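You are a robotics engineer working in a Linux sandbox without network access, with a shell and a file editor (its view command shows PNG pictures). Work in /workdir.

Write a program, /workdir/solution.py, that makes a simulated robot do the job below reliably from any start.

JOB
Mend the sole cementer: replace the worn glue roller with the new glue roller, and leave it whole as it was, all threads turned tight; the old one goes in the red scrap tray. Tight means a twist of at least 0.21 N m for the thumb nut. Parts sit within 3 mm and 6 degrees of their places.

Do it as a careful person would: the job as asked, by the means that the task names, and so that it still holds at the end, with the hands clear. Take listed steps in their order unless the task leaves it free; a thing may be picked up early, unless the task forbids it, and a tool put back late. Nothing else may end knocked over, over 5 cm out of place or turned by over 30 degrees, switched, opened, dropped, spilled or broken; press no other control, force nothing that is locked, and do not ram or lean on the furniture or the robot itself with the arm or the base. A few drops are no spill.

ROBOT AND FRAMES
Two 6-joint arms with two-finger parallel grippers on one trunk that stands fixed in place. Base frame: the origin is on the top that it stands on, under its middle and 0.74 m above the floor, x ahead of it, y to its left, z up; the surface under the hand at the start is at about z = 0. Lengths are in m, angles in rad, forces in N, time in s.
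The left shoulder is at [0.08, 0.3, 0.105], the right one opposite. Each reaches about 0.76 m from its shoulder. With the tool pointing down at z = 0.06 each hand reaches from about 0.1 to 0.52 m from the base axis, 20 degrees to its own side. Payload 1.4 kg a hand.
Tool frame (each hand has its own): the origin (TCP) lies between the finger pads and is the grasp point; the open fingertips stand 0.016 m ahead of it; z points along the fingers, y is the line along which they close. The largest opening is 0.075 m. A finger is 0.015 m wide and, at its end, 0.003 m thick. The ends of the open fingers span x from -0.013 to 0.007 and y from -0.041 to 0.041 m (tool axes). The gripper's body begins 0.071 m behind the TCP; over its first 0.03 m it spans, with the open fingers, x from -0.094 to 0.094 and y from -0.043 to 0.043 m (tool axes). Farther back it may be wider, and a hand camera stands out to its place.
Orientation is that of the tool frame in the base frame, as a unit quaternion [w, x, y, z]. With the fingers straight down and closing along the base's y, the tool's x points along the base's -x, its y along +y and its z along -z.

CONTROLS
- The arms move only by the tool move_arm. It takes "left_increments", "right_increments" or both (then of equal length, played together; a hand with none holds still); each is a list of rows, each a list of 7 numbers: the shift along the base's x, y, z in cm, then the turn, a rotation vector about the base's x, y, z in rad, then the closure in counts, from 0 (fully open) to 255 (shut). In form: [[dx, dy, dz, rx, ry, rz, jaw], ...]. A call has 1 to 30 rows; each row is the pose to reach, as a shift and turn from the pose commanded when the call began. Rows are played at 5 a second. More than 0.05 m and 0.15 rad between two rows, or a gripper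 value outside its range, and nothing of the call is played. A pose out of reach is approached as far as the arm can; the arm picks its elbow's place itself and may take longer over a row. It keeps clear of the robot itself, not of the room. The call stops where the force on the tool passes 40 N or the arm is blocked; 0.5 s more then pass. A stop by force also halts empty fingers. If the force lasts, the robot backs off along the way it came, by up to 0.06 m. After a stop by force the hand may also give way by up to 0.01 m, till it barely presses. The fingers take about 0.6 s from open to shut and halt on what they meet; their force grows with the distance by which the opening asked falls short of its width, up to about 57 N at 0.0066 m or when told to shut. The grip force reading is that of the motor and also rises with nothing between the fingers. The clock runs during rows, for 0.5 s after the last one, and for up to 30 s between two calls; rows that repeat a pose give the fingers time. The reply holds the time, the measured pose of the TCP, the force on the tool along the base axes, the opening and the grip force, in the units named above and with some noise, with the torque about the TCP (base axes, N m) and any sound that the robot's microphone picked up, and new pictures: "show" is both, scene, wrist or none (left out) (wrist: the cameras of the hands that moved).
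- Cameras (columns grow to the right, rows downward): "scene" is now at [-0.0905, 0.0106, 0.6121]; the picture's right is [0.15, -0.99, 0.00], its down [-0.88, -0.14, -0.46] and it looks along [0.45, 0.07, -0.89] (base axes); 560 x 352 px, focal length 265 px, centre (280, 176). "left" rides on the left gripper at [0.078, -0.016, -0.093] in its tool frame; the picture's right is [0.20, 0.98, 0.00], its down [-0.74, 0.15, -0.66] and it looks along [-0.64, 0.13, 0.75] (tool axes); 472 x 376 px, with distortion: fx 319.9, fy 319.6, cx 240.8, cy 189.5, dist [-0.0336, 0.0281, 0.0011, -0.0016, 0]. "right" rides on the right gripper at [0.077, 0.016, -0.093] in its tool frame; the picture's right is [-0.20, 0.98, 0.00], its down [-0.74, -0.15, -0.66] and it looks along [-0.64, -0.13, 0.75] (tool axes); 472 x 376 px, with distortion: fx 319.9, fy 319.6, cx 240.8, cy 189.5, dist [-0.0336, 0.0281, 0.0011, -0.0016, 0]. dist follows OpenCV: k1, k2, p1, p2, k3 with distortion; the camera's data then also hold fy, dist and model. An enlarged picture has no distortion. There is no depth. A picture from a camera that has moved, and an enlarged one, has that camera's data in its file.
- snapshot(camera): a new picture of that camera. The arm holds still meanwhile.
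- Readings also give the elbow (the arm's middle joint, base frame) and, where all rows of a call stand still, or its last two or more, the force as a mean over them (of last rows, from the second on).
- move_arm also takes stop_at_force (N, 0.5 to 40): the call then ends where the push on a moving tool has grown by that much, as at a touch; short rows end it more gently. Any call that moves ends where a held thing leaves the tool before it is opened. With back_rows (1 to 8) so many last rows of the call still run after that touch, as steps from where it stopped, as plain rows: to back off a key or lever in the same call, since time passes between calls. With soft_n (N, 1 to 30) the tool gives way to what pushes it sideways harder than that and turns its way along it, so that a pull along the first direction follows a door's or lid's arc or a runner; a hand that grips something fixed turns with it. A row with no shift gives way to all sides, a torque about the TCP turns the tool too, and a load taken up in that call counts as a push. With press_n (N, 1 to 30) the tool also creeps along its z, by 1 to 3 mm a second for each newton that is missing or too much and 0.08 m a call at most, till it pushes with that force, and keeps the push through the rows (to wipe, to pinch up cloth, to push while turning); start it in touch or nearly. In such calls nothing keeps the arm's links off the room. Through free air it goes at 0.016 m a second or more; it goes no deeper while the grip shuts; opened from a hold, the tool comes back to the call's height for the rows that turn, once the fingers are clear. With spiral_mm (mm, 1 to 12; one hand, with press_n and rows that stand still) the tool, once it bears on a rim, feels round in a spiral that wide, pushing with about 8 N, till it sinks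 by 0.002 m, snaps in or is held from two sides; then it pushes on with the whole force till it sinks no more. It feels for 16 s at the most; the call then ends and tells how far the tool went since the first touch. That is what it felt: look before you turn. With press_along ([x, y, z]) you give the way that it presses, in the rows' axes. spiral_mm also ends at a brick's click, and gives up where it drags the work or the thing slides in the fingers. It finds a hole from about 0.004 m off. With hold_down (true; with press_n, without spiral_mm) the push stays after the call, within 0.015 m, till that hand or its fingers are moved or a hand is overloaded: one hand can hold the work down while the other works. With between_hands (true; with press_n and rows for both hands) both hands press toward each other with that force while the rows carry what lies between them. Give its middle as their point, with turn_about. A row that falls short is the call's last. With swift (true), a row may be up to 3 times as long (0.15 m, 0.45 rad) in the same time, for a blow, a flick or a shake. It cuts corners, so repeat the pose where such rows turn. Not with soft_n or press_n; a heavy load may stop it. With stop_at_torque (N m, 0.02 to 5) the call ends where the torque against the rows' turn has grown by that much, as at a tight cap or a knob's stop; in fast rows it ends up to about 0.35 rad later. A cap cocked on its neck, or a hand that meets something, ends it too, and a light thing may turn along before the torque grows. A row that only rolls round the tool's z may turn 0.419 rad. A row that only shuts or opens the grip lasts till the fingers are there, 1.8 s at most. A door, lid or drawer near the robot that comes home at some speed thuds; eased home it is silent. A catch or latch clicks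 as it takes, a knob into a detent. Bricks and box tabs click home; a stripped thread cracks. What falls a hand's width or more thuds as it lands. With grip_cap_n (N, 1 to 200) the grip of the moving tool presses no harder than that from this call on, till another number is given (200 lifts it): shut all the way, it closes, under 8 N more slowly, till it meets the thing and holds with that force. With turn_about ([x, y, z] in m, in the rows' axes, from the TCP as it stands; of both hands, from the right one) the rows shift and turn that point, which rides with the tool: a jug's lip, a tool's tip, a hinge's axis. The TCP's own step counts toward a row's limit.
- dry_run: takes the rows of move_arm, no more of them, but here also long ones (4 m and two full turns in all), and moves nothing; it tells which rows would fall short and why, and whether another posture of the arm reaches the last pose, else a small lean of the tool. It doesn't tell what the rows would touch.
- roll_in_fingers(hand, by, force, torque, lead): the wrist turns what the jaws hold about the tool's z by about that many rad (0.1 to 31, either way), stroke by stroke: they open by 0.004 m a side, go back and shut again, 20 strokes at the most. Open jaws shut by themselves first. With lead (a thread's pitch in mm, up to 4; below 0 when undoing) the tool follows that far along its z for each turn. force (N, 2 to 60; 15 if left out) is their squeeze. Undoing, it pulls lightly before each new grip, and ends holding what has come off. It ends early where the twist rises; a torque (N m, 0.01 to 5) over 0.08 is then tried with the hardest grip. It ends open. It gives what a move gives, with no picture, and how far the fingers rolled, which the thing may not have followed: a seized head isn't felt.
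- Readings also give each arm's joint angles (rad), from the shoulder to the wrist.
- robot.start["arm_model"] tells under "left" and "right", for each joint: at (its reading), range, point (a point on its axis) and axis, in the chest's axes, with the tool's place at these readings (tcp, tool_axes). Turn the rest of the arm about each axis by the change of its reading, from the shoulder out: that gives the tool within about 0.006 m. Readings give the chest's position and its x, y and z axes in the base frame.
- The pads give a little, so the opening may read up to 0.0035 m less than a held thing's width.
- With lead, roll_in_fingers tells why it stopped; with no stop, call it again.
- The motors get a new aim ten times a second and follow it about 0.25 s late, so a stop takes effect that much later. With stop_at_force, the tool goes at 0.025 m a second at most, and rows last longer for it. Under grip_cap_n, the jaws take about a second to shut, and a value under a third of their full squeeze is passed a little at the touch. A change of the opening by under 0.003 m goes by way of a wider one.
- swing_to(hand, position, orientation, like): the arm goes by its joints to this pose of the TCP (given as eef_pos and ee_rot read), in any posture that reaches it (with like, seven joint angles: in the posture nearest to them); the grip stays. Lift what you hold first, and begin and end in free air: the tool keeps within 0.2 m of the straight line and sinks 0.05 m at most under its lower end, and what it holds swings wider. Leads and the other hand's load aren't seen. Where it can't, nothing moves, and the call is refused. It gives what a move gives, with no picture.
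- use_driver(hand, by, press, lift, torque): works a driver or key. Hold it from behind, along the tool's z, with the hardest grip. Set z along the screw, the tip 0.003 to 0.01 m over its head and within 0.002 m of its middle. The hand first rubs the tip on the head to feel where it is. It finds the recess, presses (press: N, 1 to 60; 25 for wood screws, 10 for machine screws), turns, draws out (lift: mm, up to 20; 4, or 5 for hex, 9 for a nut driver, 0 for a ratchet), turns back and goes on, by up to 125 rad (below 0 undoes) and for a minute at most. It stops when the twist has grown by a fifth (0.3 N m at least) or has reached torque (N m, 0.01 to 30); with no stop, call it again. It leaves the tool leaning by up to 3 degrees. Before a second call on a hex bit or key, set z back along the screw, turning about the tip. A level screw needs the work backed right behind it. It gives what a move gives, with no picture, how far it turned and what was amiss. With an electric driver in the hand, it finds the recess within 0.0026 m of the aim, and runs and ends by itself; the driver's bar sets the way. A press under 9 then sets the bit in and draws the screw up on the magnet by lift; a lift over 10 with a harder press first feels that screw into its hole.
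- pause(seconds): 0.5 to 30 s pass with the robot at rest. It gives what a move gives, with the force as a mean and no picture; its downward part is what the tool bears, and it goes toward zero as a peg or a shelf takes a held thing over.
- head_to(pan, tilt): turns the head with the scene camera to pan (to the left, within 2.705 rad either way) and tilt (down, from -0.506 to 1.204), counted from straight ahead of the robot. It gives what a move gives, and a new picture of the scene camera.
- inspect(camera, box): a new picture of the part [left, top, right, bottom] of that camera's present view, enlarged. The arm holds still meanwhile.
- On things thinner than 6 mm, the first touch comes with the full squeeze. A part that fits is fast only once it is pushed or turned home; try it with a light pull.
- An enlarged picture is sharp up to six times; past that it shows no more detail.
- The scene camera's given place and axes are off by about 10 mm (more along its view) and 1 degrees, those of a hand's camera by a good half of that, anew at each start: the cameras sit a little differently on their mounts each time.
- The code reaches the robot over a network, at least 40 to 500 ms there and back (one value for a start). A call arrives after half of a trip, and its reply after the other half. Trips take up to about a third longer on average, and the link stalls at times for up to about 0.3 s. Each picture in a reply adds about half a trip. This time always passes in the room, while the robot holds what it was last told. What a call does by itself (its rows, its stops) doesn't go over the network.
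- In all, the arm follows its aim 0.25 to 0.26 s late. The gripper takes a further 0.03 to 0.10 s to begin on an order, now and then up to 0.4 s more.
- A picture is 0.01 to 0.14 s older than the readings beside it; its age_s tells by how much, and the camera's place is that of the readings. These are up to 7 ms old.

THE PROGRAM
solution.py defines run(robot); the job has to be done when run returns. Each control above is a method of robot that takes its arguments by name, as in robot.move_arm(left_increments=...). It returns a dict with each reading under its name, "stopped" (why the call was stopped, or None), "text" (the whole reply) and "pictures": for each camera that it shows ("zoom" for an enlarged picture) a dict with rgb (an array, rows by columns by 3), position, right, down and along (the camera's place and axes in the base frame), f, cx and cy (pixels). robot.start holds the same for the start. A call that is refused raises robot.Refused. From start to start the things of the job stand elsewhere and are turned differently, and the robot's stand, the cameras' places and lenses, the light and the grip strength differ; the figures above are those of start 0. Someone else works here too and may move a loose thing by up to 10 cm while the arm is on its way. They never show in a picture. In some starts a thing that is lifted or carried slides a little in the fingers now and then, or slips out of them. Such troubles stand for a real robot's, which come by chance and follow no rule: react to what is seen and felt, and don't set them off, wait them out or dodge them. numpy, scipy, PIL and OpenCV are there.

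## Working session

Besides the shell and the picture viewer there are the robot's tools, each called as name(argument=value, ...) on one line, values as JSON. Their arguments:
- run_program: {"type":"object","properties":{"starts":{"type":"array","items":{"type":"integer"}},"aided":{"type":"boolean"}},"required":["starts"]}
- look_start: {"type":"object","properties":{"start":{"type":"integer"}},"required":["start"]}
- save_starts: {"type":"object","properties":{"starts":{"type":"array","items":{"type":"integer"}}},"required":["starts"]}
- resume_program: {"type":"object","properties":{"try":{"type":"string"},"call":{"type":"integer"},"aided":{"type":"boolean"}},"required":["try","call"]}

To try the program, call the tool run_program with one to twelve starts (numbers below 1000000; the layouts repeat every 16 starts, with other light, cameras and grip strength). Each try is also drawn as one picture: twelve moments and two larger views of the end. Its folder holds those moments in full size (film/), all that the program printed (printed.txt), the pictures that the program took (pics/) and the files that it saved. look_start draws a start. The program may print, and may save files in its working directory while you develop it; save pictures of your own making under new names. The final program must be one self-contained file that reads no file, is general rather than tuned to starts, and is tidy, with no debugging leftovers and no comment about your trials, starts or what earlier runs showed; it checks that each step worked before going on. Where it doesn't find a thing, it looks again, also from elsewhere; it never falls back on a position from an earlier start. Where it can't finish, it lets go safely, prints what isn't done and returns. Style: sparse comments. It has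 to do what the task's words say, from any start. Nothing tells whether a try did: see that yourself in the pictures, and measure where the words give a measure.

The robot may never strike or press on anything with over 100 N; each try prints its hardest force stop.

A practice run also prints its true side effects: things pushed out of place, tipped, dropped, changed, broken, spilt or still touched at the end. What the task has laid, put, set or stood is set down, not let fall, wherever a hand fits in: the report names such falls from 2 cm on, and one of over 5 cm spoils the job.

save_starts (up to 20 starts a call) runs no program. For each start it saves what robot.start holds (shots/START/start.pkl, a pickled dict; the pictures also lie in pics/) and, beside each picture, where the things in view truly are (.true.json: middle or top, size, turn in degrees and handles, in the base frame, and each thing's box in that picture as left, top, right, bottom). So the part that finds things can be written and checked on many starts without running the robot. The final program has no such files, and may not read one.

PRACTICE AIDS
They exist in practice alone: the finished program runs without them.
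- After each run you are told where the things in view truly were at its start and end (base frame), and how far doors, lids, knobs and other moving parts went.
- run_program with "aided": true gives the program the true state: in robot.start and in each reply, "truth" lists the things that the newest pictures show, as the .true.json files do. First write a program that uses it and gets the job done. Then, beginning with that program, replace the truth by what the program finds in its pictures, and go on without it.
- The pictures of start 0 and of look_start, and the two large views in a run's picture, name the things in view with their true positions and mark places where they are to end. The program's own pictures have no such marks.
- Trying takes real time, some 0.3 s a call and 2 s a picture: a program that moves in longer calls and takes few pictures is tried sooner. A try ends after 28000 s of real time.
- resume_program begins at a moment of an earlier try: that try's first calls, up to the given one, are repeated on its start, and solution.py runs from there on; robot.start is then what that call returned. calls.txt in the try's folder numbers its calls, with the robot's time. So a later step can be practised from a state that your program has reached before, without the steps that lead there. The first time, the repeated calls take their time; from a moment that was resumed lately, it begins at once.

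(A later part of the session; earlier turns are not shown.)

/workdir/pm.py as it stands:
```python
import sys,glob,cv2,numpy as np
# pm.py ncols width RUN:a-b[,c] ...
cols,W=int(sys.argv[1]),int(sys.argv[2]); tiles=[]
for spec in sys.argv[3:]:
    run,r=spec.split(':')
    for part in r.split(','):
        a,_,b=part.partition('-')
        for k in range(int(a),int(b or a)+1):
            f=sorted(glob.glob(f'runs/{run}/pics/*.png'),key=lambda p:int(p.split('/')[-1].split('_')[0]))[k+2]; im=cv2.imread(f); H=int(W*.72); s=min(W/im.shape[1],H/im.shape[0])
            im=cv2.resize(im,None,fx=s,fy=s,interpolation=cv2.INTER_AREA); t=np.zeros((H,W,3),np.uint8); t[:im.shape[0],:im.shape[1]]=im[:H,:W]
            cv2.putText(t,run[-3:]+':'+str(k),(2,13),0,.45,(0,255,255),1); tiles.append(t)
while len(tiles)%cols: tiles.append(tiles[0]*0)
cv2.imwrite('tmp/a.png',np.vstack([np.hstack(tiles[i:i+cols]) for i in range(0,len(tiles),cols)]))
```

```bash
cd /workdir && cat src/f_job.py
```

```text
# ---------------------------------------------------------------- handling

def hump(values):
    """The lowest profile over the values that only rises and then only falls."""
    return np.minimum(np.maximum.accumulate(values), np.maximum.accumulate(values[::-1])[::-1])


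class Handler(Bench):
    """Picks things up, carries them and sets them down."""

    def route(self, arm, goal, opening, clearance, margin=0.012):
        """Poses up to above a goal, over everything in between, leaning the hand where the height needs it."""
        relief = Relief(self.known([arm.load]), margin)
        points = hand_surface(round(max(arm.width, opening or 0) / MM), hollow=False)
        if arm.load:
            points = np.r_[points, apply(arm.load.held, arm.load.surface)]
        way = arm.sweep(goal)
        tips = np.zeros(len(way))
        for _ in range(14):
            path = [arm.tipped(T, tip) for T, tip in zip(way, tips)]
            least = [T[2, 3] + max(0, clearance - relief.headroom(apply(T, points))) for T in path]
            heights = hump(maximum_filter1d(least, 3))
            path = [shifted(T, Z * (z - T[2, 3])) for T, z in zip([*path, path[-1]], [*heights, least[-1]])]
            short = np.array([not arm.reaches(T) for T in path[:-1]])
            if not short.any():
                return [path[0], *path[:-1], *path[-2:]]
            tips = hump(tips + short * 3 * DEG)
        return []

    def travel(self, arm, goal, opening=None, clearance=0.012):
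        path = self.route(arm, goal, opening, clearance) or self.route(arm, goal, opening, clearance, 0.004)
        if not path:
            raise Trouble(f"a place is out of the {arm.name} arm's reach")
        say("travel", arm.name, "top %.0f end %.0f" % (max(T[2, 3] for T in path) / MM, path[-1][2, 3] / MM))
        arm.move(*path, opening=opening)

    def rest(self, arm):
        goal = pose(arm.shoulder * [1, 1, 0] + (0.22, 0.03 * arm.side, 0.17), hand_down(0, 10 * DEG))
        if not arm.opening:
            arm.grip(min(arm.width + 0.016, arm.OPEN))
        if norm(gap(goal, arm.T)[:2]) > 0.03 or arm.T[2, 3] < 0.14:
            self.travel(arm, goal, clearance=0.045 if self.missing() else 0.012)

    def get_bearings(self, arm):
        """Look at the machine from three sides to learn how far the arm's readings are off."""
        middle, sure = self.frame.T[:3, 3], self.calibrate_mount(arm)
        for aside, degrees in ((0, -20), (0.03, 35), (-0.04, -50)):
            heading = arm.bearing(middle) + arm.side * degrees * DEG
            place = middle + turn(Z * arm.bearing(middle)) @ (-0.035, -arm.side * aside, 0.2)
            self.travel(arm, pose(place, hand_down(heading, 15 * DEG)), clearance=0.02 if arm.sightings else 0.045)
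            sure = sure or self.calibrate_mount(arm)
            self.sight(arm)
        self.rest(arm)
        if len(arm.sightings) < 2:
            raise Trouble(f"the {arm.name} hand's camera does not find the machine")

    def at_machine(self, part):
        """Whether a part is in, on or over the machine's upright frame."""
        return (abs(apply(inv(self.frame.T) @ part.T, part.surface)[:, :2]) < (0.034, 0.07)).all(1).any()

    def perched(self, part):
        return part.foot() > 0.016 or self.at_machine(part)

    def views(self, arm, part):
        return [self.sight(arm)] + ([self.watch(part)] if self.at_machine(part) else [])

    def scout(self, thing):
        """Yield what the head and then the hand cameras find of a thing."""
        hints = [] if thing.last is None else [(0.5, thing.last)]
        for hint in self.survey(thing):
            hints.append(hint)
            yield hint
        places = [T[:3, 3] for match, T in sorted(hints, key=lambda hint: -hint[0])[:3] if match > 0.3]
        ring = apply(self.frame.T, [(0.12, -0.05, 0), (0, -0.14, 0), (-0.08, 0, 0), (0, 0, 0), (0, 0.16, 0),
                                    (0.14, 0.1, 0), (0.12, 0.3, 0), (0.12, -0.2, 0), (0.05, -0.35, 0)])
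        for place in places + sorted(ring, key=lambda place: norm(place - [*places, place][0])):
            arm = min(self.arms, key=lambda arm: norm(place - arm.shoulder))
            for heading in arm.bearing(place) - arm.side * np.array([0, 50, 100, 140]) * DEG:
                goal = pose(place * [1, 1, 0] + turn(Z * heading) @ (-0.07, 0, 0.17), hand_down(heading, 0))
                if arm.reaches(arm.tipped(goal, 15 * DEG)) and self.route(arm, goal, arm.OPEN, 0.04):
                    self.travel(arm, goal, arm.OPEN, 0.04)
                    view = self.sight(arm)
                    self.rest(arm)
                    yield from self.candidates(thing, view)
                    break

    def take_stock(self):
        """Make sure where every loose thing is."""
        for thing in sorted(self.loose, key=lambda thing: thing.T is not None):
            if not thing.seated and (thing.T is None or thing.tries or not self.confirm(thing)):
                thing.lose()
                if self.choose(thing, self.scout(thing)) and isinstance(thing, Part):
                    thing.judge(self.misfit(thing))
                    check(self, thing)

    def holds(self, part, grips):
        """Yield the part's poses, and the grips on them, that the open hand can come down to."""
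        relief = Relief(self.known())
        for T, grip in product(part.spins(part.T), grips):
            tool = T @ grip.tool
            if tool[2, 2] < -0.55 and abs(tool[2, 1]) < 0.6:
                if relief.headroom(apply(tool, hand_surface(grip.opening))) > 0.001:
                    yield T, grip

    def can_take(self, arm, T, grip):
        tool = T @ grip.tool
        path = arm.serves(T[:3, 3]) and arm.reaches(tool) and self.route(arm, tool, grip.opening * MM, 0.03)
        return bool(path) and arm.clears_body([*path, tool])

    def handy(self, part):
        """Whether a part lies so that its own arm can take it with the usual grip."""
        misfit = self.misfit(part)
        if norm(misfit[:2]) < 0.005 and norm(misfit[3:]) < 10 * DEG:
            part.T = part.aligned(part.T, self.home(part))
            return True
        for T, grip in self.holds(part, [part.usual]):
            if len(part.tries) < 3 and self.can_take(part.arm, T, grip):
                part.T = T
                return True
        return False

    @staticmethod
    def righting(part, T, tool, opening, leeway):
        """The rank and attitude of the most upright lie in which a part can be set down from a grip."""
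        points = apply(tool, hand_corners(opening))
        ways = [*product(part.lies[:1], (0, 10, 20, 32)), *product(part.lies[1:], (0, 6, 12))]
        for rank, (down, short) in enumerate(ways):
            R = swing(T[:3, :3] @ down, -Z, short * DEG) @ T[:3, :3]
            if (points @ R[2]).min() + leeway > (part.corners @ R[2]).min() and abs(tool[:3, 1] @ R[2]) < 0.47:
                return rank, R
        return 99, T[:3, :3]

    def plan(self, part):
        """The arm and grip with which to take a part that is to lie handy beside the machine."""
        if self.handy(part):
            return part.arm, part.usual
        options = []
        for spare, cost in ((18, 0), (32, 0.3), (10, 1.5)):
            for T, grip in self.holds(part, part.grips(spare)):
                rank, R = self.righting(part, T, grip.tool, grip.opening, -0.001)
                slant = max((T @ grip.tool)[2, 2], R[2] @ grip.tool[:3, 2])
                off_centre = norm(apply(grip.tool, np.multiply(part.pad, MM)) - part.centroid) / 0.1
                drawback = rank + cost + slant + off_centre + (grip.width < 6)
                options.append((RNG.normal(drawback, part.whim / 3), T, grip))
        for (_, T, grip), arm in product(sorted(options, key=lambda option: option[0])[:150], (part.arm, *self.arms)):
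            if self.can_take(arm, T, grip):
                part.T = T
                say("plan", arm.name, "cost %.2f" % _, len(options), grip.width, grip.opening, (T @ grip.tool)[:3, 2] * 100)
                return arm, grip
        raise Trouble(f"the {part.name} lies where no hand can take it")

    def room(self, arm):
        """A pose on free, flat ground near its spot for what an arm holds."""
        part, tool = arm.load, inv(arm.load.held)
        relief = Relief(self.known([part]), 0.008)
        crowd = Relief([other for other in self.known([part]) if other in self.loose], 0.016)
        _, R = self.righting(part, part.T, tool, part.gripped.opening, 0.005)
        if R[2, 2] > 0.8:
            R = turn(Z * (yaw_of(self.frame.T @ part.aligned(part.seat, np.eye(4))) - yaw_of(R))) @ R
        else:   # with its top towards its arm, it can be righted next
            R = turn(Z * (RNG.normal(125 * DEG * part.arm.side, part.whim) - np.arctan2(R[1, 2], R[0, 2]))) @ R
        steps = 0.1 * np.sinh(np.linspace(-2, 2, 41))
        options = sorted(product(np.arange(-180, 180, 30) * DEG, steps, steps),
                         key=lambda option: 0.1 * abs(option[0]) + np.hypot(*option[1:]))
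        refusals = 0
        for choosy, (yaw, x, y) in product((True, False), options):
            place, spin = apply(self.frame.T, (*part.spot + (x, y), 0)), turn(Z * yaw)
            footprint = apply(pose(place, spin @ R), np.r_[part.corners, part.sample])
            ground = relief.under(footprint)
            if crowd.under(footprint).any() or ground.max() > min(ground.min() + 0.003, 0.02):
                continue
            T = part.resting(pose(place, spin @ R), np.median(ground))
            points = apply(T @ tool, hand_surface(part.gripped.opening))
            grasps = [(arm, T @ tool), (part.arm, pose(T[:3, 3], spin @ self.home(part)[:3, :3]) @ part.usual.tool)]
            del grasps[1 + choosy:]
            if 0.08 < place[0] < 0.45 and (relief.under(points) <= np.maximum(points[:, 2], ground.max())).all():
                if all(who.serves(place) and who.reaches(grasp) for who, grasp in grasps):
                    if refusals > 60 or all(who.clears_body(who.sweep(grasp)) for who, grasp in grasps):
                        say("room", choosy, yaw / DEG, x / MM, y / MM, refusals)
                        return T
                    refusals += 1
        raise Trouble(f"there is no room for the {part.name}")

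    def reach_for(self, arm, part, grip):
        """Bring the open fingers round a part, looking at it on the way."""
        looks = [(0.03, spread([8, 8, 2], [2, 2, 8])), (0.012, spread([3, 3, 1.5], [2, 2, 3]))]
        for clearance, doubt in looks[1:] if part.seated else looks:
            self.travel(arm, part.T @ grip.tool, grip.opening * MM, clearance)
            if part.seated:
                self.sight(arm)
            else:
                self.expect(part, self.views(arm, part), doubt)
        goal = part.T @ grip.tool
        arm.move(shifted(goal, Z * min(0.02, arm.T[2, 3] - goal[2, 3])), goal, pace=0.015)
        view = self.sight(arm)
        if not part.seated:
            self.expect(part, [view], spread([2, 2, 1], 1.5))
        arm.settle(part.T @ grip.tool, [np.multiply(part.pad, MM)])

    @staticmethod
    def seize(arm, part, grip):
        arm.grip(0)
        say("seized", part.name, arm.width, arm.reading("gripper_force"))
        if not 0.85 * grip.width - 1 < arm.width / MM < grip.width + 4:
            part.lose()
            raise Trouble(f"the fingers miss the {part.name}")
        part.held, part.gripped, part.tries = inv(arm.T) @ part.T, grip, []

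    def take(self, arm, part, grip):
        self.reach_for(arm, part, grip)
        if isinstance(part, Nut) and part.seated:
            self.unscrew(part)
        else:
            self.seize(arm, part, grip)
        arm.load, arm.load_width, part.seated = part, arm.width, False
        self.lift(arm)
        self.expect(part, self.views(arm, part), spread(2, 3))

    def lift(self, arm):
        """Raise the load until it is clear of what stood round it."""
        part, start = arm.load, arm.T
        height = 0.011 - Relief(self.known([part]), 0.006).headroom(apply(part.T, part.surface))
        for rise in np.linspace(0, height, int(np.ceil(max(height, 0) / 0.02)) + 1)[1:]:
            goal = shifted(start, Z * rise)
            arm.move(goal, pace=0.008, touch=True)
            say("lift", mmdeg(gap(arm.T, goal)), arm.reading("contact_force"), arm.width)
            if goal[2, 3] - arm.T[2, 3] > 0.012 and arm.reaches(goal):
                self.wiggle(arm, goal)
                if goal[2, 3] - arm.T[2, 3] > 0.012:
                    self.let_go(arm)
                    raise Trouble(f"the {part.name} is stuck")

    @staticmethod
    def wiggle(arm, goal):
        angles = np.arange(1, 19) * np.pi / 3
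        path = [nudged(goal, np.r_[np.cos(a), np.sin(a), 0, 0, 0, 3 * np.sin(1.5 * a)] * 0.004 * a / angles[-1])
                for a in angles]
        arm.move(*path, goal, touch=True)

    def set_down(self, arm, T):
        part = arm.load
        self.travel(arm, T @ inv(part.held))
        seen = self.measure(part, [self.sight(arm)], spread(1, 2))
        self.lower(arm, T @ inv(part.held) if seen else arm.T)

    def lower(self, arm, goal):
        """Sink until the ground bears the load, and let go."""
        arm.move(shifted(goal, Z * 0.008), pace=0.015)
        arm.settle(shifted(goal, Z * 0.006), within=1.5 * MM, tries=2)
        for sink in np.arange(0.003, 0.09, 0.003):
            arm.move(shifted(goal, -Z * sink), pace=0.004, touch=True)
            say("down", sink, mmdeg(gap(arm.T, goal)), arm.reading("contact_force"))
            if arm.T[2, 3] - goal[2, 3] + sink > 0.003:
                break
        self.let_go(arm)

    def let_go(self, arm):
        part = arm.load
        arm.move(arm.T, touch=True)
        part.T, arm.load = arm.T @ part.held, None
        arm.grip(part.gripped.opening * MM)
        self.travel(arm, arm.T)
        self.expect(part, self.views(arm, part), spread([3, 3, 2], 3))
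        part.judge(self.misfit(part))

    def park(self, part):
        arm, grip = self.plan(part)
        self.take(arm, part, grip)
        self.set_down(arm, self.room(arm))

    def stand_back(self):
        for arm in self.arms:
            if arm.load:
                self.measure(arm.load, self.views(arm, arm.load), spread(2, 2))
                self.lift(arm)
                self.set_down(arm, self.room(arm))
            self.rest(arm)


# ---------------------------------------------------------------- the job

class Mechanic(Handler):
    """Takes the machine apart and puts it together again."""

    def line_up(self, arm):
        """Carry the load over its seat and see how it sits in the fingers."""
        part = arm.load
        self.travel(arm, self.home(part) @ inv(part.held))
        self.expect(part, self.views(arm, part), part.creep * spread(1, 1.3))
        part.held = part.aligned(part.held, inv(part.usual.tool))
        slide = gap(inv(part.held), part.usual.tool)
        say("slide", mmdeg(slide))
        if norm(slide[:3] * (1, 0.6, 1)) > 0.009 or norm(slide[3:]) > 8 * DEG:
            raise Trouble(f"the {part.name} sits askew in the fingers")
        goal = self.home(part) @ inv(part.held)
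        above = shifted(goal, Z * (arm.T[2, 3] - goal[2, 3] - 0.004))
        if arm.reaches(above):
            arm.settle(above, apply(part.held, part.corners), 2 * MM)

    def hover(self, arm, gate, scatter):
        """Hold the load just above a narrow place on the way to its seat; give the tool's pose for the seat."""
        part = arm.load
        arm.move(shifted(self.home(part) @ inv(part.held), Z * (gate + 0.007)), pace=0.01, touch=True)
        self.expect(part, self.views(arm, part), part.creep * spread(0.4, 0.4))
        seat = shifted(self.home(part) @ inv(part.held), np.r_[RNG.normal(0, scatter, 2), 0])
        arm.move(shifted(seat, Z * (gate + 0.003)), pace=0.004)
        arm.settle(shifted(seat, Z * (gate + 0.0025)), apply(part.held, part.corners))
        say("hover", mmdeg(gap(arm.T @ part.held, self.home(part))))
        return seat

    @staticmethod
    def lag(arm, goal):
        """How far the highest corner of the load has stayed above its place."""
        corners = apply(arm.load.held, arm.load.corners)
        return (apply(arm.T, corners) - apply(goal, corners))[:, 2].max()

    def push(self, arm, goal, allowed):
        arm.move(goal, pace=0.004, touch=True)
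        say("push %.1f" % (self.lag(arm, goal) / MM), mmdeg(gap(arm.T @ arm.load.held, self.home(arm.load))), arm.reading("contact_force"))
        if self.lag(arm, goal) > allowed:
            self.wiggle(arm, shifted(goal, Z * (self.lag(arm, goal) - 0.004)))
            arm.move(goal, pace=0.004, touch=True)
            say("wiggled %.1f" % (self.lag(arm, goal) / MM), mmdeg(gap(arm.T @ arm.load.held, self.home(arm.load))), arm.reading("contact_force"))
        return self.lag(arm, goal) <= allowed

    def insert(self, arm):
        part = arm.load
        self.line_up(arm)
        for gate, end in zip(part.gates, [*np.add(part.gates[1:], 0.007), -0.003]):
            for attempt in range(8):
                seat = self.hover(arm, gate, 0.15 * attempt * MM)
                heights = np.linspace(gate - 0.008, end, int((gate - end) / 0.018) + 2)
                if all(self.push(arm, shifted(seat, Z * z), 0.0055) for z in heights) or self.lag(arm, seat) < 0.004:
                    break
            else:
                raise Trouble(f"the {part.name} does not go into its place")
        if isinstance(part, PressureRoller):    # its collars can catch on the gap blocks
            self.wiggle(arm, shifted(seat, -Z * 0.003))
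        self.let_go(arm)
        if not part.seated:
            raise Trouble(f"the {part.name} does not sit right")

    def on_stud(self, nut, heading, rise=0.0):
        """The tool's pose round a nut on its stud; heading counts from the middle of the wrist's range."""
        return spun(shifted(self.home(nut), Z * (nut.slack + rise)), Z * heading) @ nut.wrench

    def heading(self, nut):
        return yaw_of(nut.arm.T @ inv(self.on_stud(nut, 0)))

    def scope(self, nut):
        """How far the hand can swing about the stud to either side."""
        for limit in np.array([88, 75, 60]) * DEG:
            if all(nut.arm.reaches(self.on_stud(nut, side * limit, nut.THREAD - nut.slack + 0.006)) for side in SIDES):
                return limit
        return 45 * DEG

    def stroke(self, nut, end, rise=0.0, step=0.125, **options):
        headings = np.linspace(self.heading(nut), end, int(abs(end - self.heading(nut)) / step) + 2)[1:]
        nut.T = shifted(self.home(nut), Z * nut.slack)
        return nut.arm.follow([self.on_stud(nut, heading, rise) for heading in headings], **options)

    def regrip(self, nut, heading, look):
        """Open the fingers, swing back and grip the nut anew."""
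        if not nut.arm.opening:
            nut.arm.grip(0.042)
        nut.wrench = nut.usual.tool
        self.stroke(nut, heading, step=0.25, swift=True)
        if look:
            self.sight(nut.arm)
            check(self, nut)
            self.stroke(nut, heading)
        self.seize(nut.arm, nut, nut.usual)

    def comes_off(self, nut):
        """Pull lightly at a gripped nut."""
        arm, heading = nut.arm, self.heading(nut)
        for pull, least in ((0.012, 0.0025), (0.017, 0.006)):
            self.stroke(nut, heading, pull, touch=True)
            say("pull %.1f" % (((arm.T @ nut.held)[2, 3] - nut.T[2, 3]) / MM), arm.width, arm.reading("contact_force"))
            if (arm.T @ nut.held)[2, 3] - self.home(nut)[2, 3] - nut.slack < least:
                self.stroke(nut, heading, touch=True)
                return False
        return True

    def unscrew(self, nut):
        nut.tight, nut.wrench = False, nut.usual.tool
        scope = self.scope(nut)
        for count in range(int(12 * np.pi / scope)):
            self.regrip(nut, -scope, count % 4 == 0)
            self.stroke(nut, scope, 0.002, touch=True)
            nut.slack = min(nut.slack + 0.95 * nut.PITCH * scope / np.pi, nut.THREAD)
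            if nut.slack > nut.THREAD - nut.PITCH and self.comes_off(nut):
                say("strokes", count + 1, scope / DEG)
                nut.held = nut.aligned(nut.held, inv(nut.usual.tool))
                return
        raise Trouble("the thumb nut does not come off")

    def start_thread(self, nut):
        """Press the held nut on its stud and turn it until it withstands a light pull."""
        arm = nut.arm
        for attempt in range(5):
            self.line_up(arm)
            seat = self.hover(arm, nut.gates[0], 0.35 * attempt * MM)
            nut.slack, nut.wrench = nut.THREAD, inv(nut.held)
            self.push(arm, shifted(seat, Z * (nut.slack - 0.002)), 0.0035)
            self.stroke(nut, -self.scope(nut), -0.003, touch=True)
            say("turned", mmdeg(gap(arm.T @ nut.held, self.home(nut))), arm.reading("ft_torque") * 100)
            if not self.comes_off(nut):
                arm.load, nut.seated = None, True
                return
        if nut.last is not None:    # once out of sight, it may have turned over unnoticed
            nut.held = nut.held @ pose(Z * 0.005, turn(X * np.pi))
        raise Trouble("the thumb nut does not take the thread")

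    def screw_down(self, nut):
        nut.wrench = nut.usual.tool
        arm, scope = nut.arm, self.scope(nut)
        for count in range(int(10 * np.pi / scope)):
            nut.slack = max(nut.slack - 0.95 * nut.PITCH * scope / np.pi, 0)
            self.regrip(nut, scope, count % 4 == 0)
            if self.stroke(nut, -scope, -0.001, touch=True, stop_at_torque=0.12)["stopped"]:
                nut.tight = self.tighten(nut, -scope - 4 * DEG)
                if nut.tight:
                    break
        say("strokes", count + 1, scope / DEG)
        arm.grip(0.042)
        self.stroke(nut, 0, step=0.25, swift=True)
        self.travel(arm, arm.T)
        self.expect(nut, self.views(arm, nut), spread([1, 1, 3], 1))
        nut.judge(self.misfit(nut))
        if not nut.tight:
            raise Trouble("the thumb nut does not come tight")

    def tighten(self, nut, end):
        """Turn on in small steps until the twist, less the joints' friction, is well over what is asked."""
        twists = [0]
        for heading in np.arange(self.heading(nut), end, -4 * DEG)[1:]:
            self.stroke(nut, heading, -0.001, touch=True)
            twists.append(nut.arm.reading("ft_torque")[2])
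            say("twist %.0f" % (heading / DEG), twists[-1], "j6 %.1f" % (nut.arm.lead[5] / DEG), nut.arm.width)
            if min(twists[-2:]) > 0.42:
                return True
        return False

    def fit(self, part):
        if part.seated:
            self.reach_for(part.arm, part, part.usual)
        else:
            self.take(part.arm, part, part.usual)
        if not isinstance(part, Nut):
            return self.insert(part.arm)
        if not part.seated:
            self.start_thread(part)
        self.screw_down(part)

    def in_tray(self, arm):
        """The pose in the middle of the tray for what an arm holds."""
        part = arm.load
        poses = [part.resting(spun(self.tray.T, Z * flip), self.tray.T[2, 3] + 0.004) for flip in (0, np.pi)]
        return min(poses, key=lambda T: abs(arm.joints_for(T @ inv(part.held), arm.zero)[5]))

    def scrap(self, part):
        arm = part.arm
        self.take(arm, part, part.usual)
        for _ in range(3):
            T = self.in_tray(arm)
            self.travel(arm, shifted(T @ inv(part.held), Z * 0.05))
            self.expect(self.tray, [self.sight(arm)], spread([10, 10, 2], [0.5, 0.5, 5]))
            if norm(gap(T, self.in_tray(arm))[:2]) < 0.012:
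                break
        self.set_down(arm, self.in_tray(arm))

    def done(self, part):
        if part is not self.worn:
            return part.seated and (part not in self.nuts or part.tight)
        if part.T is None or self.tray.T is None:
            return False
        return (abs(apply(inv(self.tray.T) @ part.T, part.corners)) < (0.062, 0.117, 0.06)).all()

    def undone(self):
        return [part for part in (self.worn, self.new, *self.upper) if not self.done(part)]

    def next_step(self):
        """What to do next, and with which part, going by how things lie."""
        part = self.undone()[0]
        astray = [other for other in self.undone() if other.T is not None and not other.seated
                  and (other is not part and self.perched(other) or not self.handy(other))]
        urgent = [other for other in astray if not self.at_machine(other) and len(other.tries) < 2]
        if not urgent:
            if self.missing():
                raise Trouble(f"the {self.missing()[0].name} is nowhere to be seen")
            if part is not self.worn or self.at_machine(part):
                for other in reversed(self.upper):
                    if other.seat[2, 3] > part.seat[2, 3] and self.at_machine(other) and other.T[2, 3] > 0.075:
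                        return self.park, other
        if astray:
            return self.park, max(urgent or astray, key=lambda other: other.foot() - 0.02 * len(other.tries))
        return (self.scrap if part is self.worn else self.fit), part

    def step(self):
        """Take stock and do one thing; tell whether there was anything left to do."""
        self.stand_back()
        for arm in self.arms:
            if len(arm.sightings) < 2:
                self.get_bearings(arm)
        self.take_stock()
        if not self.undone():
            return False
        action, part = self.next_step()
        say("-----", action.__name__, part.name)
        part.tries.append(part.T)
        part.handled += 1
        action(part)
        return True

    def mend(self):
        self.locate_things()
        setbacks = Counter()
        for _ in staged(self, range(50)):
            try:
                if not self.step():
                    return
            except Trouble as trouble:
                say("TROUBLE", trouble)
                setbacks[str(trouble)] += 1
                if setbacks[str(trouble)] > 4:
                    raise
        raise Trouble("too much went wrong")

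    def give_up(self):
        """Set down whatever is held, right where it is, and take the hands away."""
        for arm in self.arms:
            with suppress(Trouble):
                if arm.load:
                    drop = Relief(self.known([arm.load])).headroom(apply(arm.load.T, arm.load.surface))
                    self.lower(arm, shifted(arm.T, -Z * drop))
            with suppress(Trouble):
                self.rest(arm)


def run(robot):
    mechanic = Mechanic(robot)
    try:
        mechanic.mend()
        print("The glue roller is replaced, both thumb nuts are tight and the worn roller lies in the scrap tray.")
    except Trouble as trouble:
        mechanic.give_up()
        left_over = ", ".join(part.name for part in mechanic.undone())
        print(f"Not finished: {trouble}. Not in place or not tight: {left_over}.")
```

```bash
cd /workdir && python3 pm.py 4 400 027_start514:214-221,270-274 027_start513:197-202,249
```

```text
(no output)
```

View /workdir/tmp/a.png

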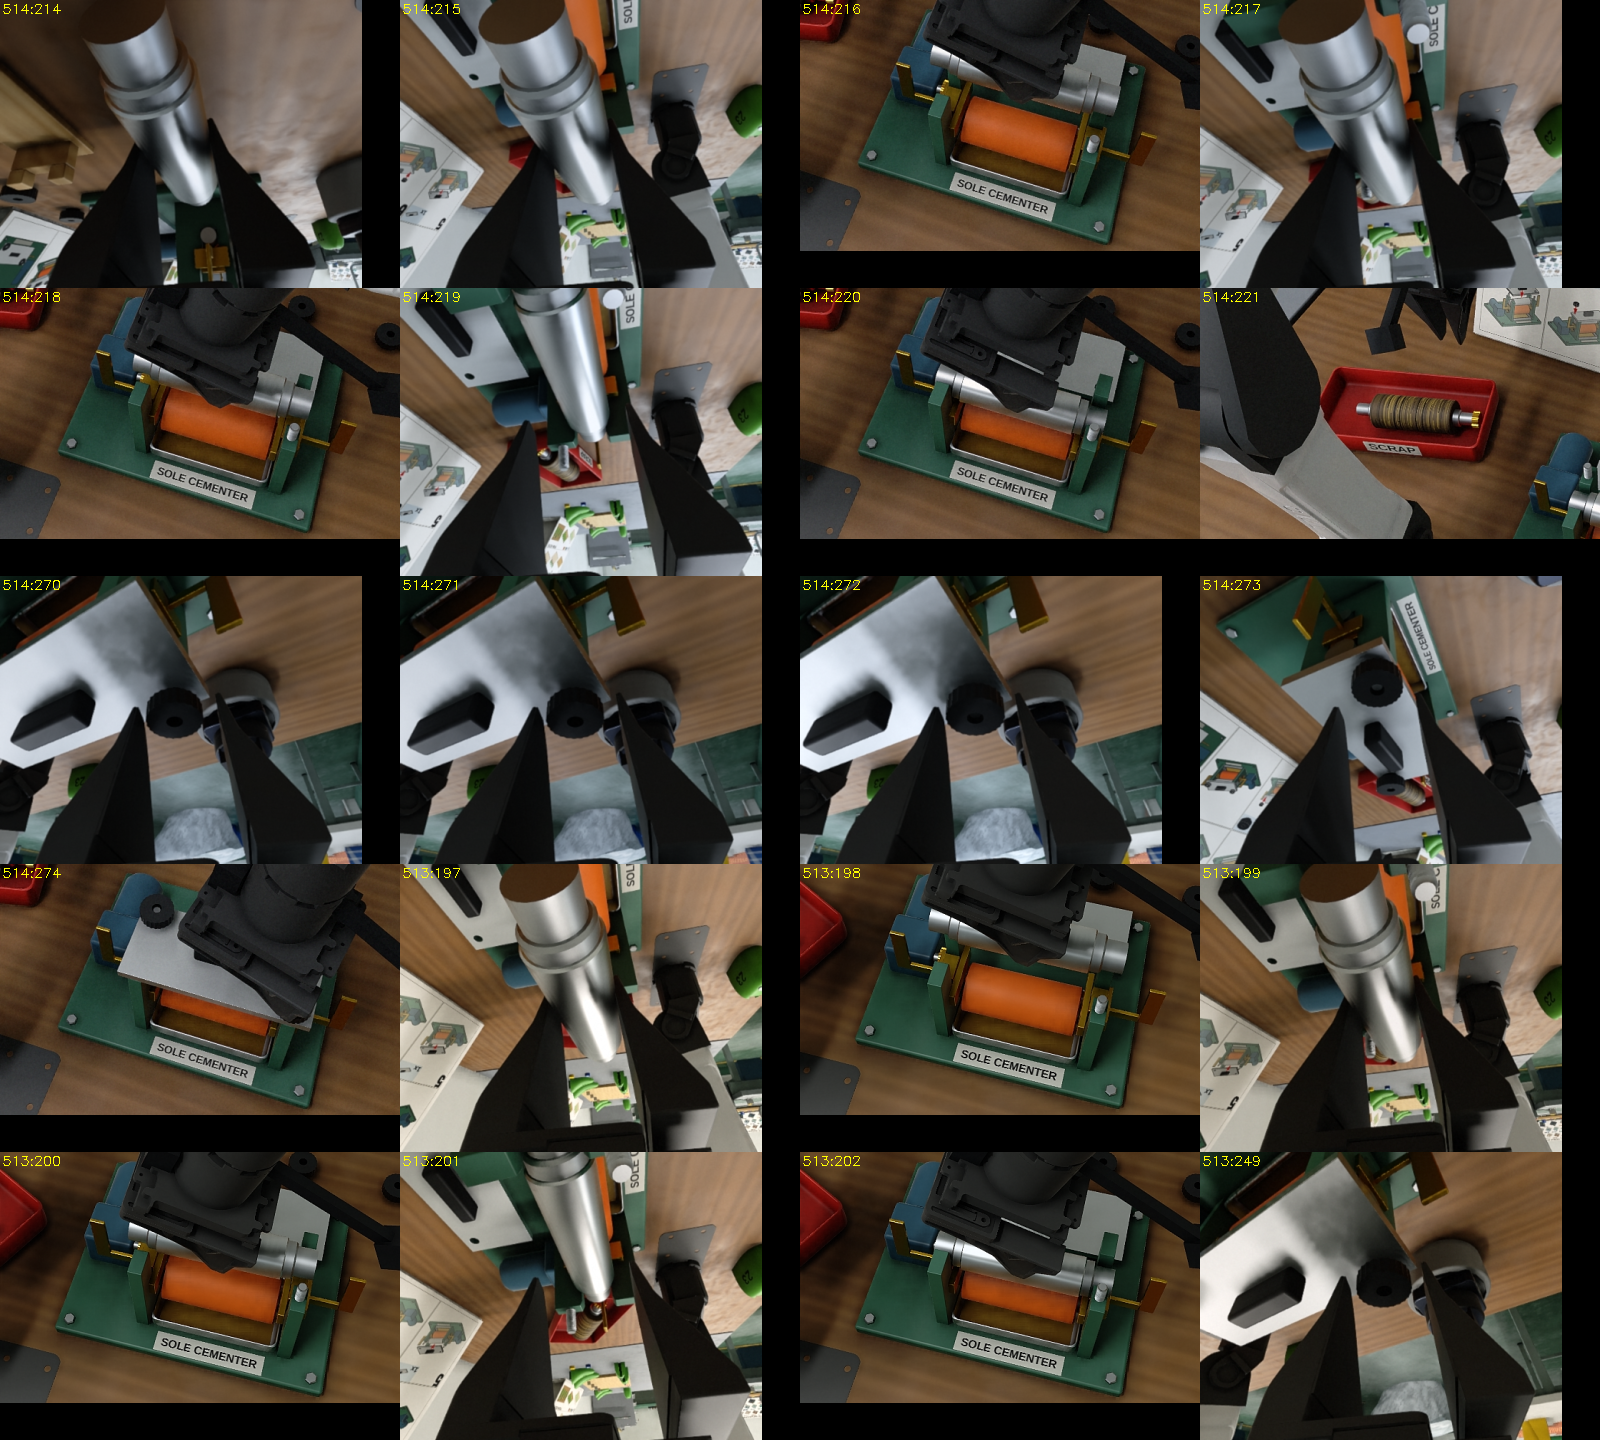

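```bash
cd /workdir && cat src/b_model.py
```

```text
# ---------------------------------------------------------------- the things, in mm

COLOURS = dict(wood=(140, 98, 58), green=(62, 112, 82), plate=(190, 187, 182), black=(38, 37, 36),
               steel=(135, 130, 125), brass=(130, 82, 18), blue=(58, 92, 118), orange=(225, 95, 28),
               worn=(105, 85, 55), beech=(165, 120, 70), red=(180, 40, 32), paper=(200, 190, 172), hole=(6, 6, 6))

# The machine's origin is on the table under the rollers' middle; y runs along them to the motor.
FRAME = [Box("green", (-60, 135), (-105, 145), (0, 12), bevel=2.5),
         Box("plate", (-57, -39), (-50, 50), (12, 12.3)),
         Box("blue", (15.5, 56), (89, 136), (12, 58.7), bevel=3),
         Rod("blue", 0, (56, 111), 20, (113.3, 36.3)),
         Box("steel", (-34, 34), (-58, 58), (12, 25), bevel=3, traced=False),
         *[Rod("steel", 2, (12, 14.5), 4.6, (x, y)) for x in (-48.8, 124) for y in (-93.7, 133.8)],
         *[Box("green", (i * 12.5, i * 36), (j * 60, j * 72), (12, 118)) for i in SIDES for j in SIDES],
         *[Box("green", (i * 8.5, i * 12.5), (j * 60, j * 72), (12, 64)) for i in SIDES for j in SIDES],
         *[Box("green", (-8.5, 8.5), (j * 60, j * 72), (12, 44)) for j in SIDES],
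         *[Rod("plate", 2, (118, 136.6), 3.9, (24 * j, 66 * j)) for j in SIDES]]
PLATE = [Box("plate", (-36, 36), (-82, 82), (-14, -6)), Box("black", (-7, 7), (-25, 25), (-8, 14), bevel=3)]
NUT = [Rod("black", 2, (-2.5, 7.5), 14.8), Rod("black", 2, (-7.5, -2.5), 9), Rod("hole", 2, (-7.6, 7.6), 4.3)]
BLOCK = [Box("brass", (-26, 26), (-31, -25.3), (-30, -11.3)),
         Box("brass", (-11.6, 11.6), (-25.3, -11), (-30, -8.3)),
         Box("brass", (-16.8, 16.8), (-11, -7.8), (-30, -13.3)),
         Box("brass", (-1.5, 1.5), (-7.8, 18.5), (-30, -20.5)),
         Box("brass", (-1.5, 1.5), (18.5, 31), (-30, 30))]
PRESSURE_ROLLER = [Rod("plate", 1, (-50, 50), 17), Rod("plate", 1, (-58, 58), 15), Rod("plate", 1, (-75, 75), 12),
                   *[Rod("worn", 1, (j * y, j * (y + 0.1)), radius, traced=False)   # its faces mirror the table
                     for j in SIDES for y, radius in ((50, 16.9), (58, 14.9), (75, 11.9))]]
TRAY = [Box("red", (-52, 52), (-107, 107), (0, 4), traced=False),
        *[Box("red", (i * 52, i * 55), (-110, 110), (0, 35), bevel=1) for i in SIDES],
        *[Box("red", (-55, 55), (j * 107, j * 110), (0, 35), bevel=1) for j in SIDES]]
CRADLE = [Box("beech", (-24, 24), (-85, 85), (0, 8), traced=False),
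          *[Box("beech", (-13, 13), (j * 64, j * 69), (5, 22), traced=False) for j in SIDES],
          *[Box("beech", (i * 13, i * 20), (j * 60, j * 71), (5, 37), traced=False) for i in SIDES for j in SIDES]]
LEAFLET = [Box("paper", (-163, 140), (-210, 210), (-1, 0)), Box("green", (-133, -66), (-190, -103), (0, 0.3))]
STAND = [Rod("black", 2, (0, 95), 52),
         *[Box("black", (24, 96), (j * 200, j * 400), (0, 12)) for j in SIDES],
         *[Rod("black", 2, (0, 160), 50, (60, j * 300)) for j in SIDES]]


def glue_roller(colour):
    return [Rod(colour, 1, (-50, 50), 22), Rod("steel", 1, (-58.5, 58.5), 11), Rod("steel", 1, (-75, 75), 8),
            Rod("brass", 1, (75, 83), 10.3)]


# A finger's silhouette as the hand camera sees it, in tool axes with y from the pad outward.
FINGER = np.array([(-52.8, 2.0, -37), (-34.3, 1.0, -15), (-20.8, 0.2, 1), (-12.4, -0.1, 9), (-5.5, -0.4, 15),
                   (5.6, -0.7, 14.7), (5.6, 1.0, 14.7), (6.5, 2.0, 13), (5.0, 4.7, 5), (5.0, 6.3, -5),
                   (5.4, 7.8, -13), (5.2, 11.4, -21), (5.2, 17.2, -35)])


def fingers(width, points=FINGER):
    return [(points + [0, width / 2 / MM, 0]) * [1, side, 1] for side in SIDES]


def hand(width, hollow=True):
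    """Boxes round the fingers, the gripper's body and the camera; width in mm."""
    boxes = [Box("black", (-98, 9), (-max(width / 2 + 30, 45), max(width / 2 + 30, 45)), (-150, -60)),
             Box("black", (60, 95), (-32, 32), (-122, -82))]
    levels = [16, 13, 9, 5, 0, -6, -13, -21, -29, -37, -45, -52, -56, -60]
    for front, back in zip(levels, levels[1:]):
        length = np.interp(back, (-60, -52, -37, -15, 1, 9, 16), (98, 75, 53, 34, 21, 13, 5))
        thick = np.interp(back, (-60, -35, -13, 5, 16), (28, 17.5, 8, 4.7, 2))
        boxes += [Box("black", (-length, 7), (j * width / 2 * hollow, j * (width / 2 + thick)), (front, back))
                  for j in SIDES]
    return boxes


@lru_cache(maxsize=None)
def hand_surface(width, hollow=True):
    return np.vstack([box.surface(0.006) for box in hand(width, hollow)])


@lru_cache(maxsize=None)
def hand_corners(width):
    return np.vstack([box.corners() for box in hand(width)])


def hand_down(heading, lean):
    """Tool axes with the camera facing along heading and the fingers leaning that way too."""
    return turn(Z * heading) @ turn(-Y * lean) @ np.diag([-1.0, 1.0, -1.0])


# The tool's pose in a part's frame, the part's thickness between the pads and their opening round it in mm.
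Grip = namedtuple("Grip", "tool width opening")


class Thing:
    """Something on the bench, at the pose T once it has been found."""

    axis = None         # the axis that it is round about
    twofold = False     # whether it looks the same after a half turn
    lies = (-Z,)        # its directions that can point down at rest, by their distance from upright
    wobble = 1.5        # by how many degrees it may be off these
    heave = 4           # by how many mm it may seem to be off the ground
    riders = ()         # the parts that sit in it when it is looked for
    proof = 0.42        # the least rating at which it counts as found

    def __init__(self, name, shape, marks=(), **traits):
        """marks are its patches of colour: name, middle and size in mm."""
        self.name, self.shape, self.marks = name, shape, marks
        self.corners = np.vstack([solid.corners() for solid in shape])
        self.surface = np.vstack([solid.surface(0.003) for solid in shape])
        self.sample = RNG.permutation(self.surface)[:300]
        self.T = self.last = None
        self.seated = False
        self.tries = []
        vars(self).update(traits)

    def attitudes(self):
        """Its directions that may point down, each with a weight."""
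        return [(0.93 if rank else 1.0, down) for rank, down in enumerate(self.lies)]

    def credit(self, T):
        """The weight of a pose: less for each time that the thing could not be taken from there."""
        misses = [norm(apply(self.aligned(T, S) - S, self.corners)).max() < 0.012 for S in self.tries]
        return 0.9 ** sum(misses)

    def bodies(self, T):
        return [(self.shape, T)] + [(shape, T @ seat) for shape, seat in self.riders]

    def lose(self):
        self.T, self.last, self.seated = None, self.last if self.T is None else self.T, False

    def foot(self):
        return apply(self.T, self.corners)[:, 2].min()

    def resting(self, T, floor=0.0):
        return shifted(T, Z * (floor - apply(T, self.corners)[:, 2].min()))

    def aligned(self, T, like):
        """T spun about the thing's own axis to come nearest to another pose."""
        if self.axis is None:
            return T
        return pose(T[:3, 3], swing(like[:3, :3] @ self.axis, T[:3, :3] @ self.axis) @ like[:3, :3])

    def way_round(self, T, view):
        """T or its reverse, for a thing whose ends can only be told apart by colour."""
        return T

    def spins(self, T):
        if self.axis is None:
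            return [T]
        return [spun(T, self.axis * degrees * DEG) for degrees in sorted(range(-165, 181, 15), key=abs)]


class Part(Thing):
    """A part that an arm takes from its seat in the machine's frame to a spot beside it, and back."""

    pinches = ()        # where it can be held: point, closing direction and thickness; the usual one first
    pad = (-4, 0, 8)    # the point of the tool that goes there
    lean = 20           # of the hand in the usual grip, in degrees
    gates = ()          # heights above its seat at which it enters something narrow
    creep = 3           # by how many mm it is taken to shift in the fingers
    weight, wobble = 0.0, 5

    def __init__(self, name, shape, marks, arm, seat, spot, side=None):
        super().__init__(name, shape, marks)
        self.arm, self.seat, self.spot = arm, seat, np.array(spot) * MM
        self.centroid = np.mean([solid.centre for solid in shape[:3]], axis=0)
        self.usual = self.grip(self.pinches[0], side or arm.side, self.lean)
        self.held = self.gripped = None
        self.handled = 0

    @property
    def whim(self):
        """How much to vary the way that it is handled, once that has been done often."""
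        return 0.3 * np.clip(self.handled - 3, 0, 5)

    def attitudes(self):
        axes = [X] if self.axis is not None else [X, Y]
        return super().attitudes() + [(0.9, turn(axis * side * degrees * DEG) @ -Z)
                                      for degrees, axis, side in product((17, 34, 51, 68), axes, SIDES)]

    def grip(self, pinch, side, lean, spare=18):
        point, across, width = pinch
        R = swing(X, across) @ hand_down(-side * np.pi / 2, lean * DEG)
        return Grip(pose((point - R @ self.pad) * MM, R), width, min(width + spare, 75))

    def grips(self, spare):
        return [self.grip(*choice, spare) for choice in product(self.pinches, SIDES, range(-180, 180, 4))]

    def judge(self, misfit):
        self.seated = norm(misfit[:3]) < 0.0025 and norm(misfit[3:]) < 4.5 * DEG


class Nut(Part):
    axis, lies = Z, (-Z, Y, -Y, Z)
    pinches = [((0, 0, z), X, 29.5) for z in (1, 3, -2)]
    pad, lean, gates, creep = (0, 0, 11), 10, (0.011,), 1
    PITCH, THREAD = 1.25 * MM, 7.5 * MM
    slack, tight, wrench = 0.0, False, None

    def __init__(self, arm, spot):
        seat = pose((0.024 * arm.side, 0.066 * arm.side, 0.1335))
        super().__init__("thumb nut", NUT, [("black", (0, 0, 2), 28)], arm, seat, spot)

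    def judge(self, misfit):
        """A nut counts as seated anywhere on its stud; slack is how far up."""
        self.seated = norm(misfit[:2]) < 0.003 and -0.003 < misfit[2] < 0.009 and norm(misfit[3:]) < 10 * DEG
        self.slack = np.clip(misfit[2], 0, self.THREAD)
        self.tight = self.tight and self.seated and self.slack < 0.0025


class Plate(Part):
    twofold = True
    pinches = [((0, y, 4), X, 14) for y in (0, 14, -14)]
    pad, lean, gates, weight = (-3, 0, 10), 10, (0.019,), 2.0

    def __init__(self, arm, spot):
        super().__init__("bridge plate", PLATE, [("plate", (0, 0, -8), 100)], arm, pose(Z * 0.132), spot)


class Block(Part):
    lies = unit(np.array([-Z, -Y, (0, -0.64, 0.77), (0.92, 0.4, 0), (-0.92, 0.4, 0)]))
    pinches = [*[((0, 25, z), X, 3) for z in (13, 24, -8)], *[((0, y, -17), X, 52) for y in (-16, -28)],
               *[((x, -19.4, -14), Y, 23) for x in (17, -17)], *[((x, -17, -19), Z, 22) for x in (12, -12)]]
    pad, gates, weight = (-3, 0, 3), (0.054,), 1.2

    def __init__(self, arm, spot):
        seat = pose((0, 0.084 * arm.side, 0.094), np.diag([arm.side, arm.side, 1]))
        super().__init__("gap block", BLOCK, [("brass", (0, -18, -17), 35)], arm, seat, spot, side=1)


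class PressureRoller(Part):
    axis, twofold = Y, True
    pinches = [((0, y, 0), X, 34) for y in (0, 15, -15, 30, -30)]
    gates, weight = (0.028,), 4.3

    def __init__(self, arm, spot):
        super().__init__("pressure roller", PRESSURE_ROLLER, [("steel", (0, 0, 0), 60)], arm, pose(Z * 0.098), spot)


class GlueRoller(Part):
    axis = Y
    pinches = [((0, y, 0), X, 44) for y in (0, 15, -15, 30, -30)]
    gates, weight = (0.074, 0.020), 3.9

    def __init__(self, state, arm, spot):
        marks = dict(new=[("orange", (0, 0, 0), 68)],
                     worn=[("brass", (0, 79, 0), 14), ("steel", (0, -63, 0), 19), ("steel", (0, 63, 0), 19)])
        shape = glue_roller("orange" if state == "new" else "worn")
        super().__init__(f"{state} glue roller", shape, marks[state], arm, pose(Z * 0.052), spot)

    def way_round(self, T, view):
        brass, gear = view.mask("brass"), self.shape[-1].surface(0.003)
        here, there = (view.lookup(brass, view.project(apply(T, gear * (1, side, 1)))).mean() for side in SIDES)
        return spun(T, Z * np.pi) if there > here + 0.15 else T
```

```bash
cd /workdir && python3 pm.py 6 260 027_start514:136-160 027_start516:189-203
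```

```text
(no output)
```

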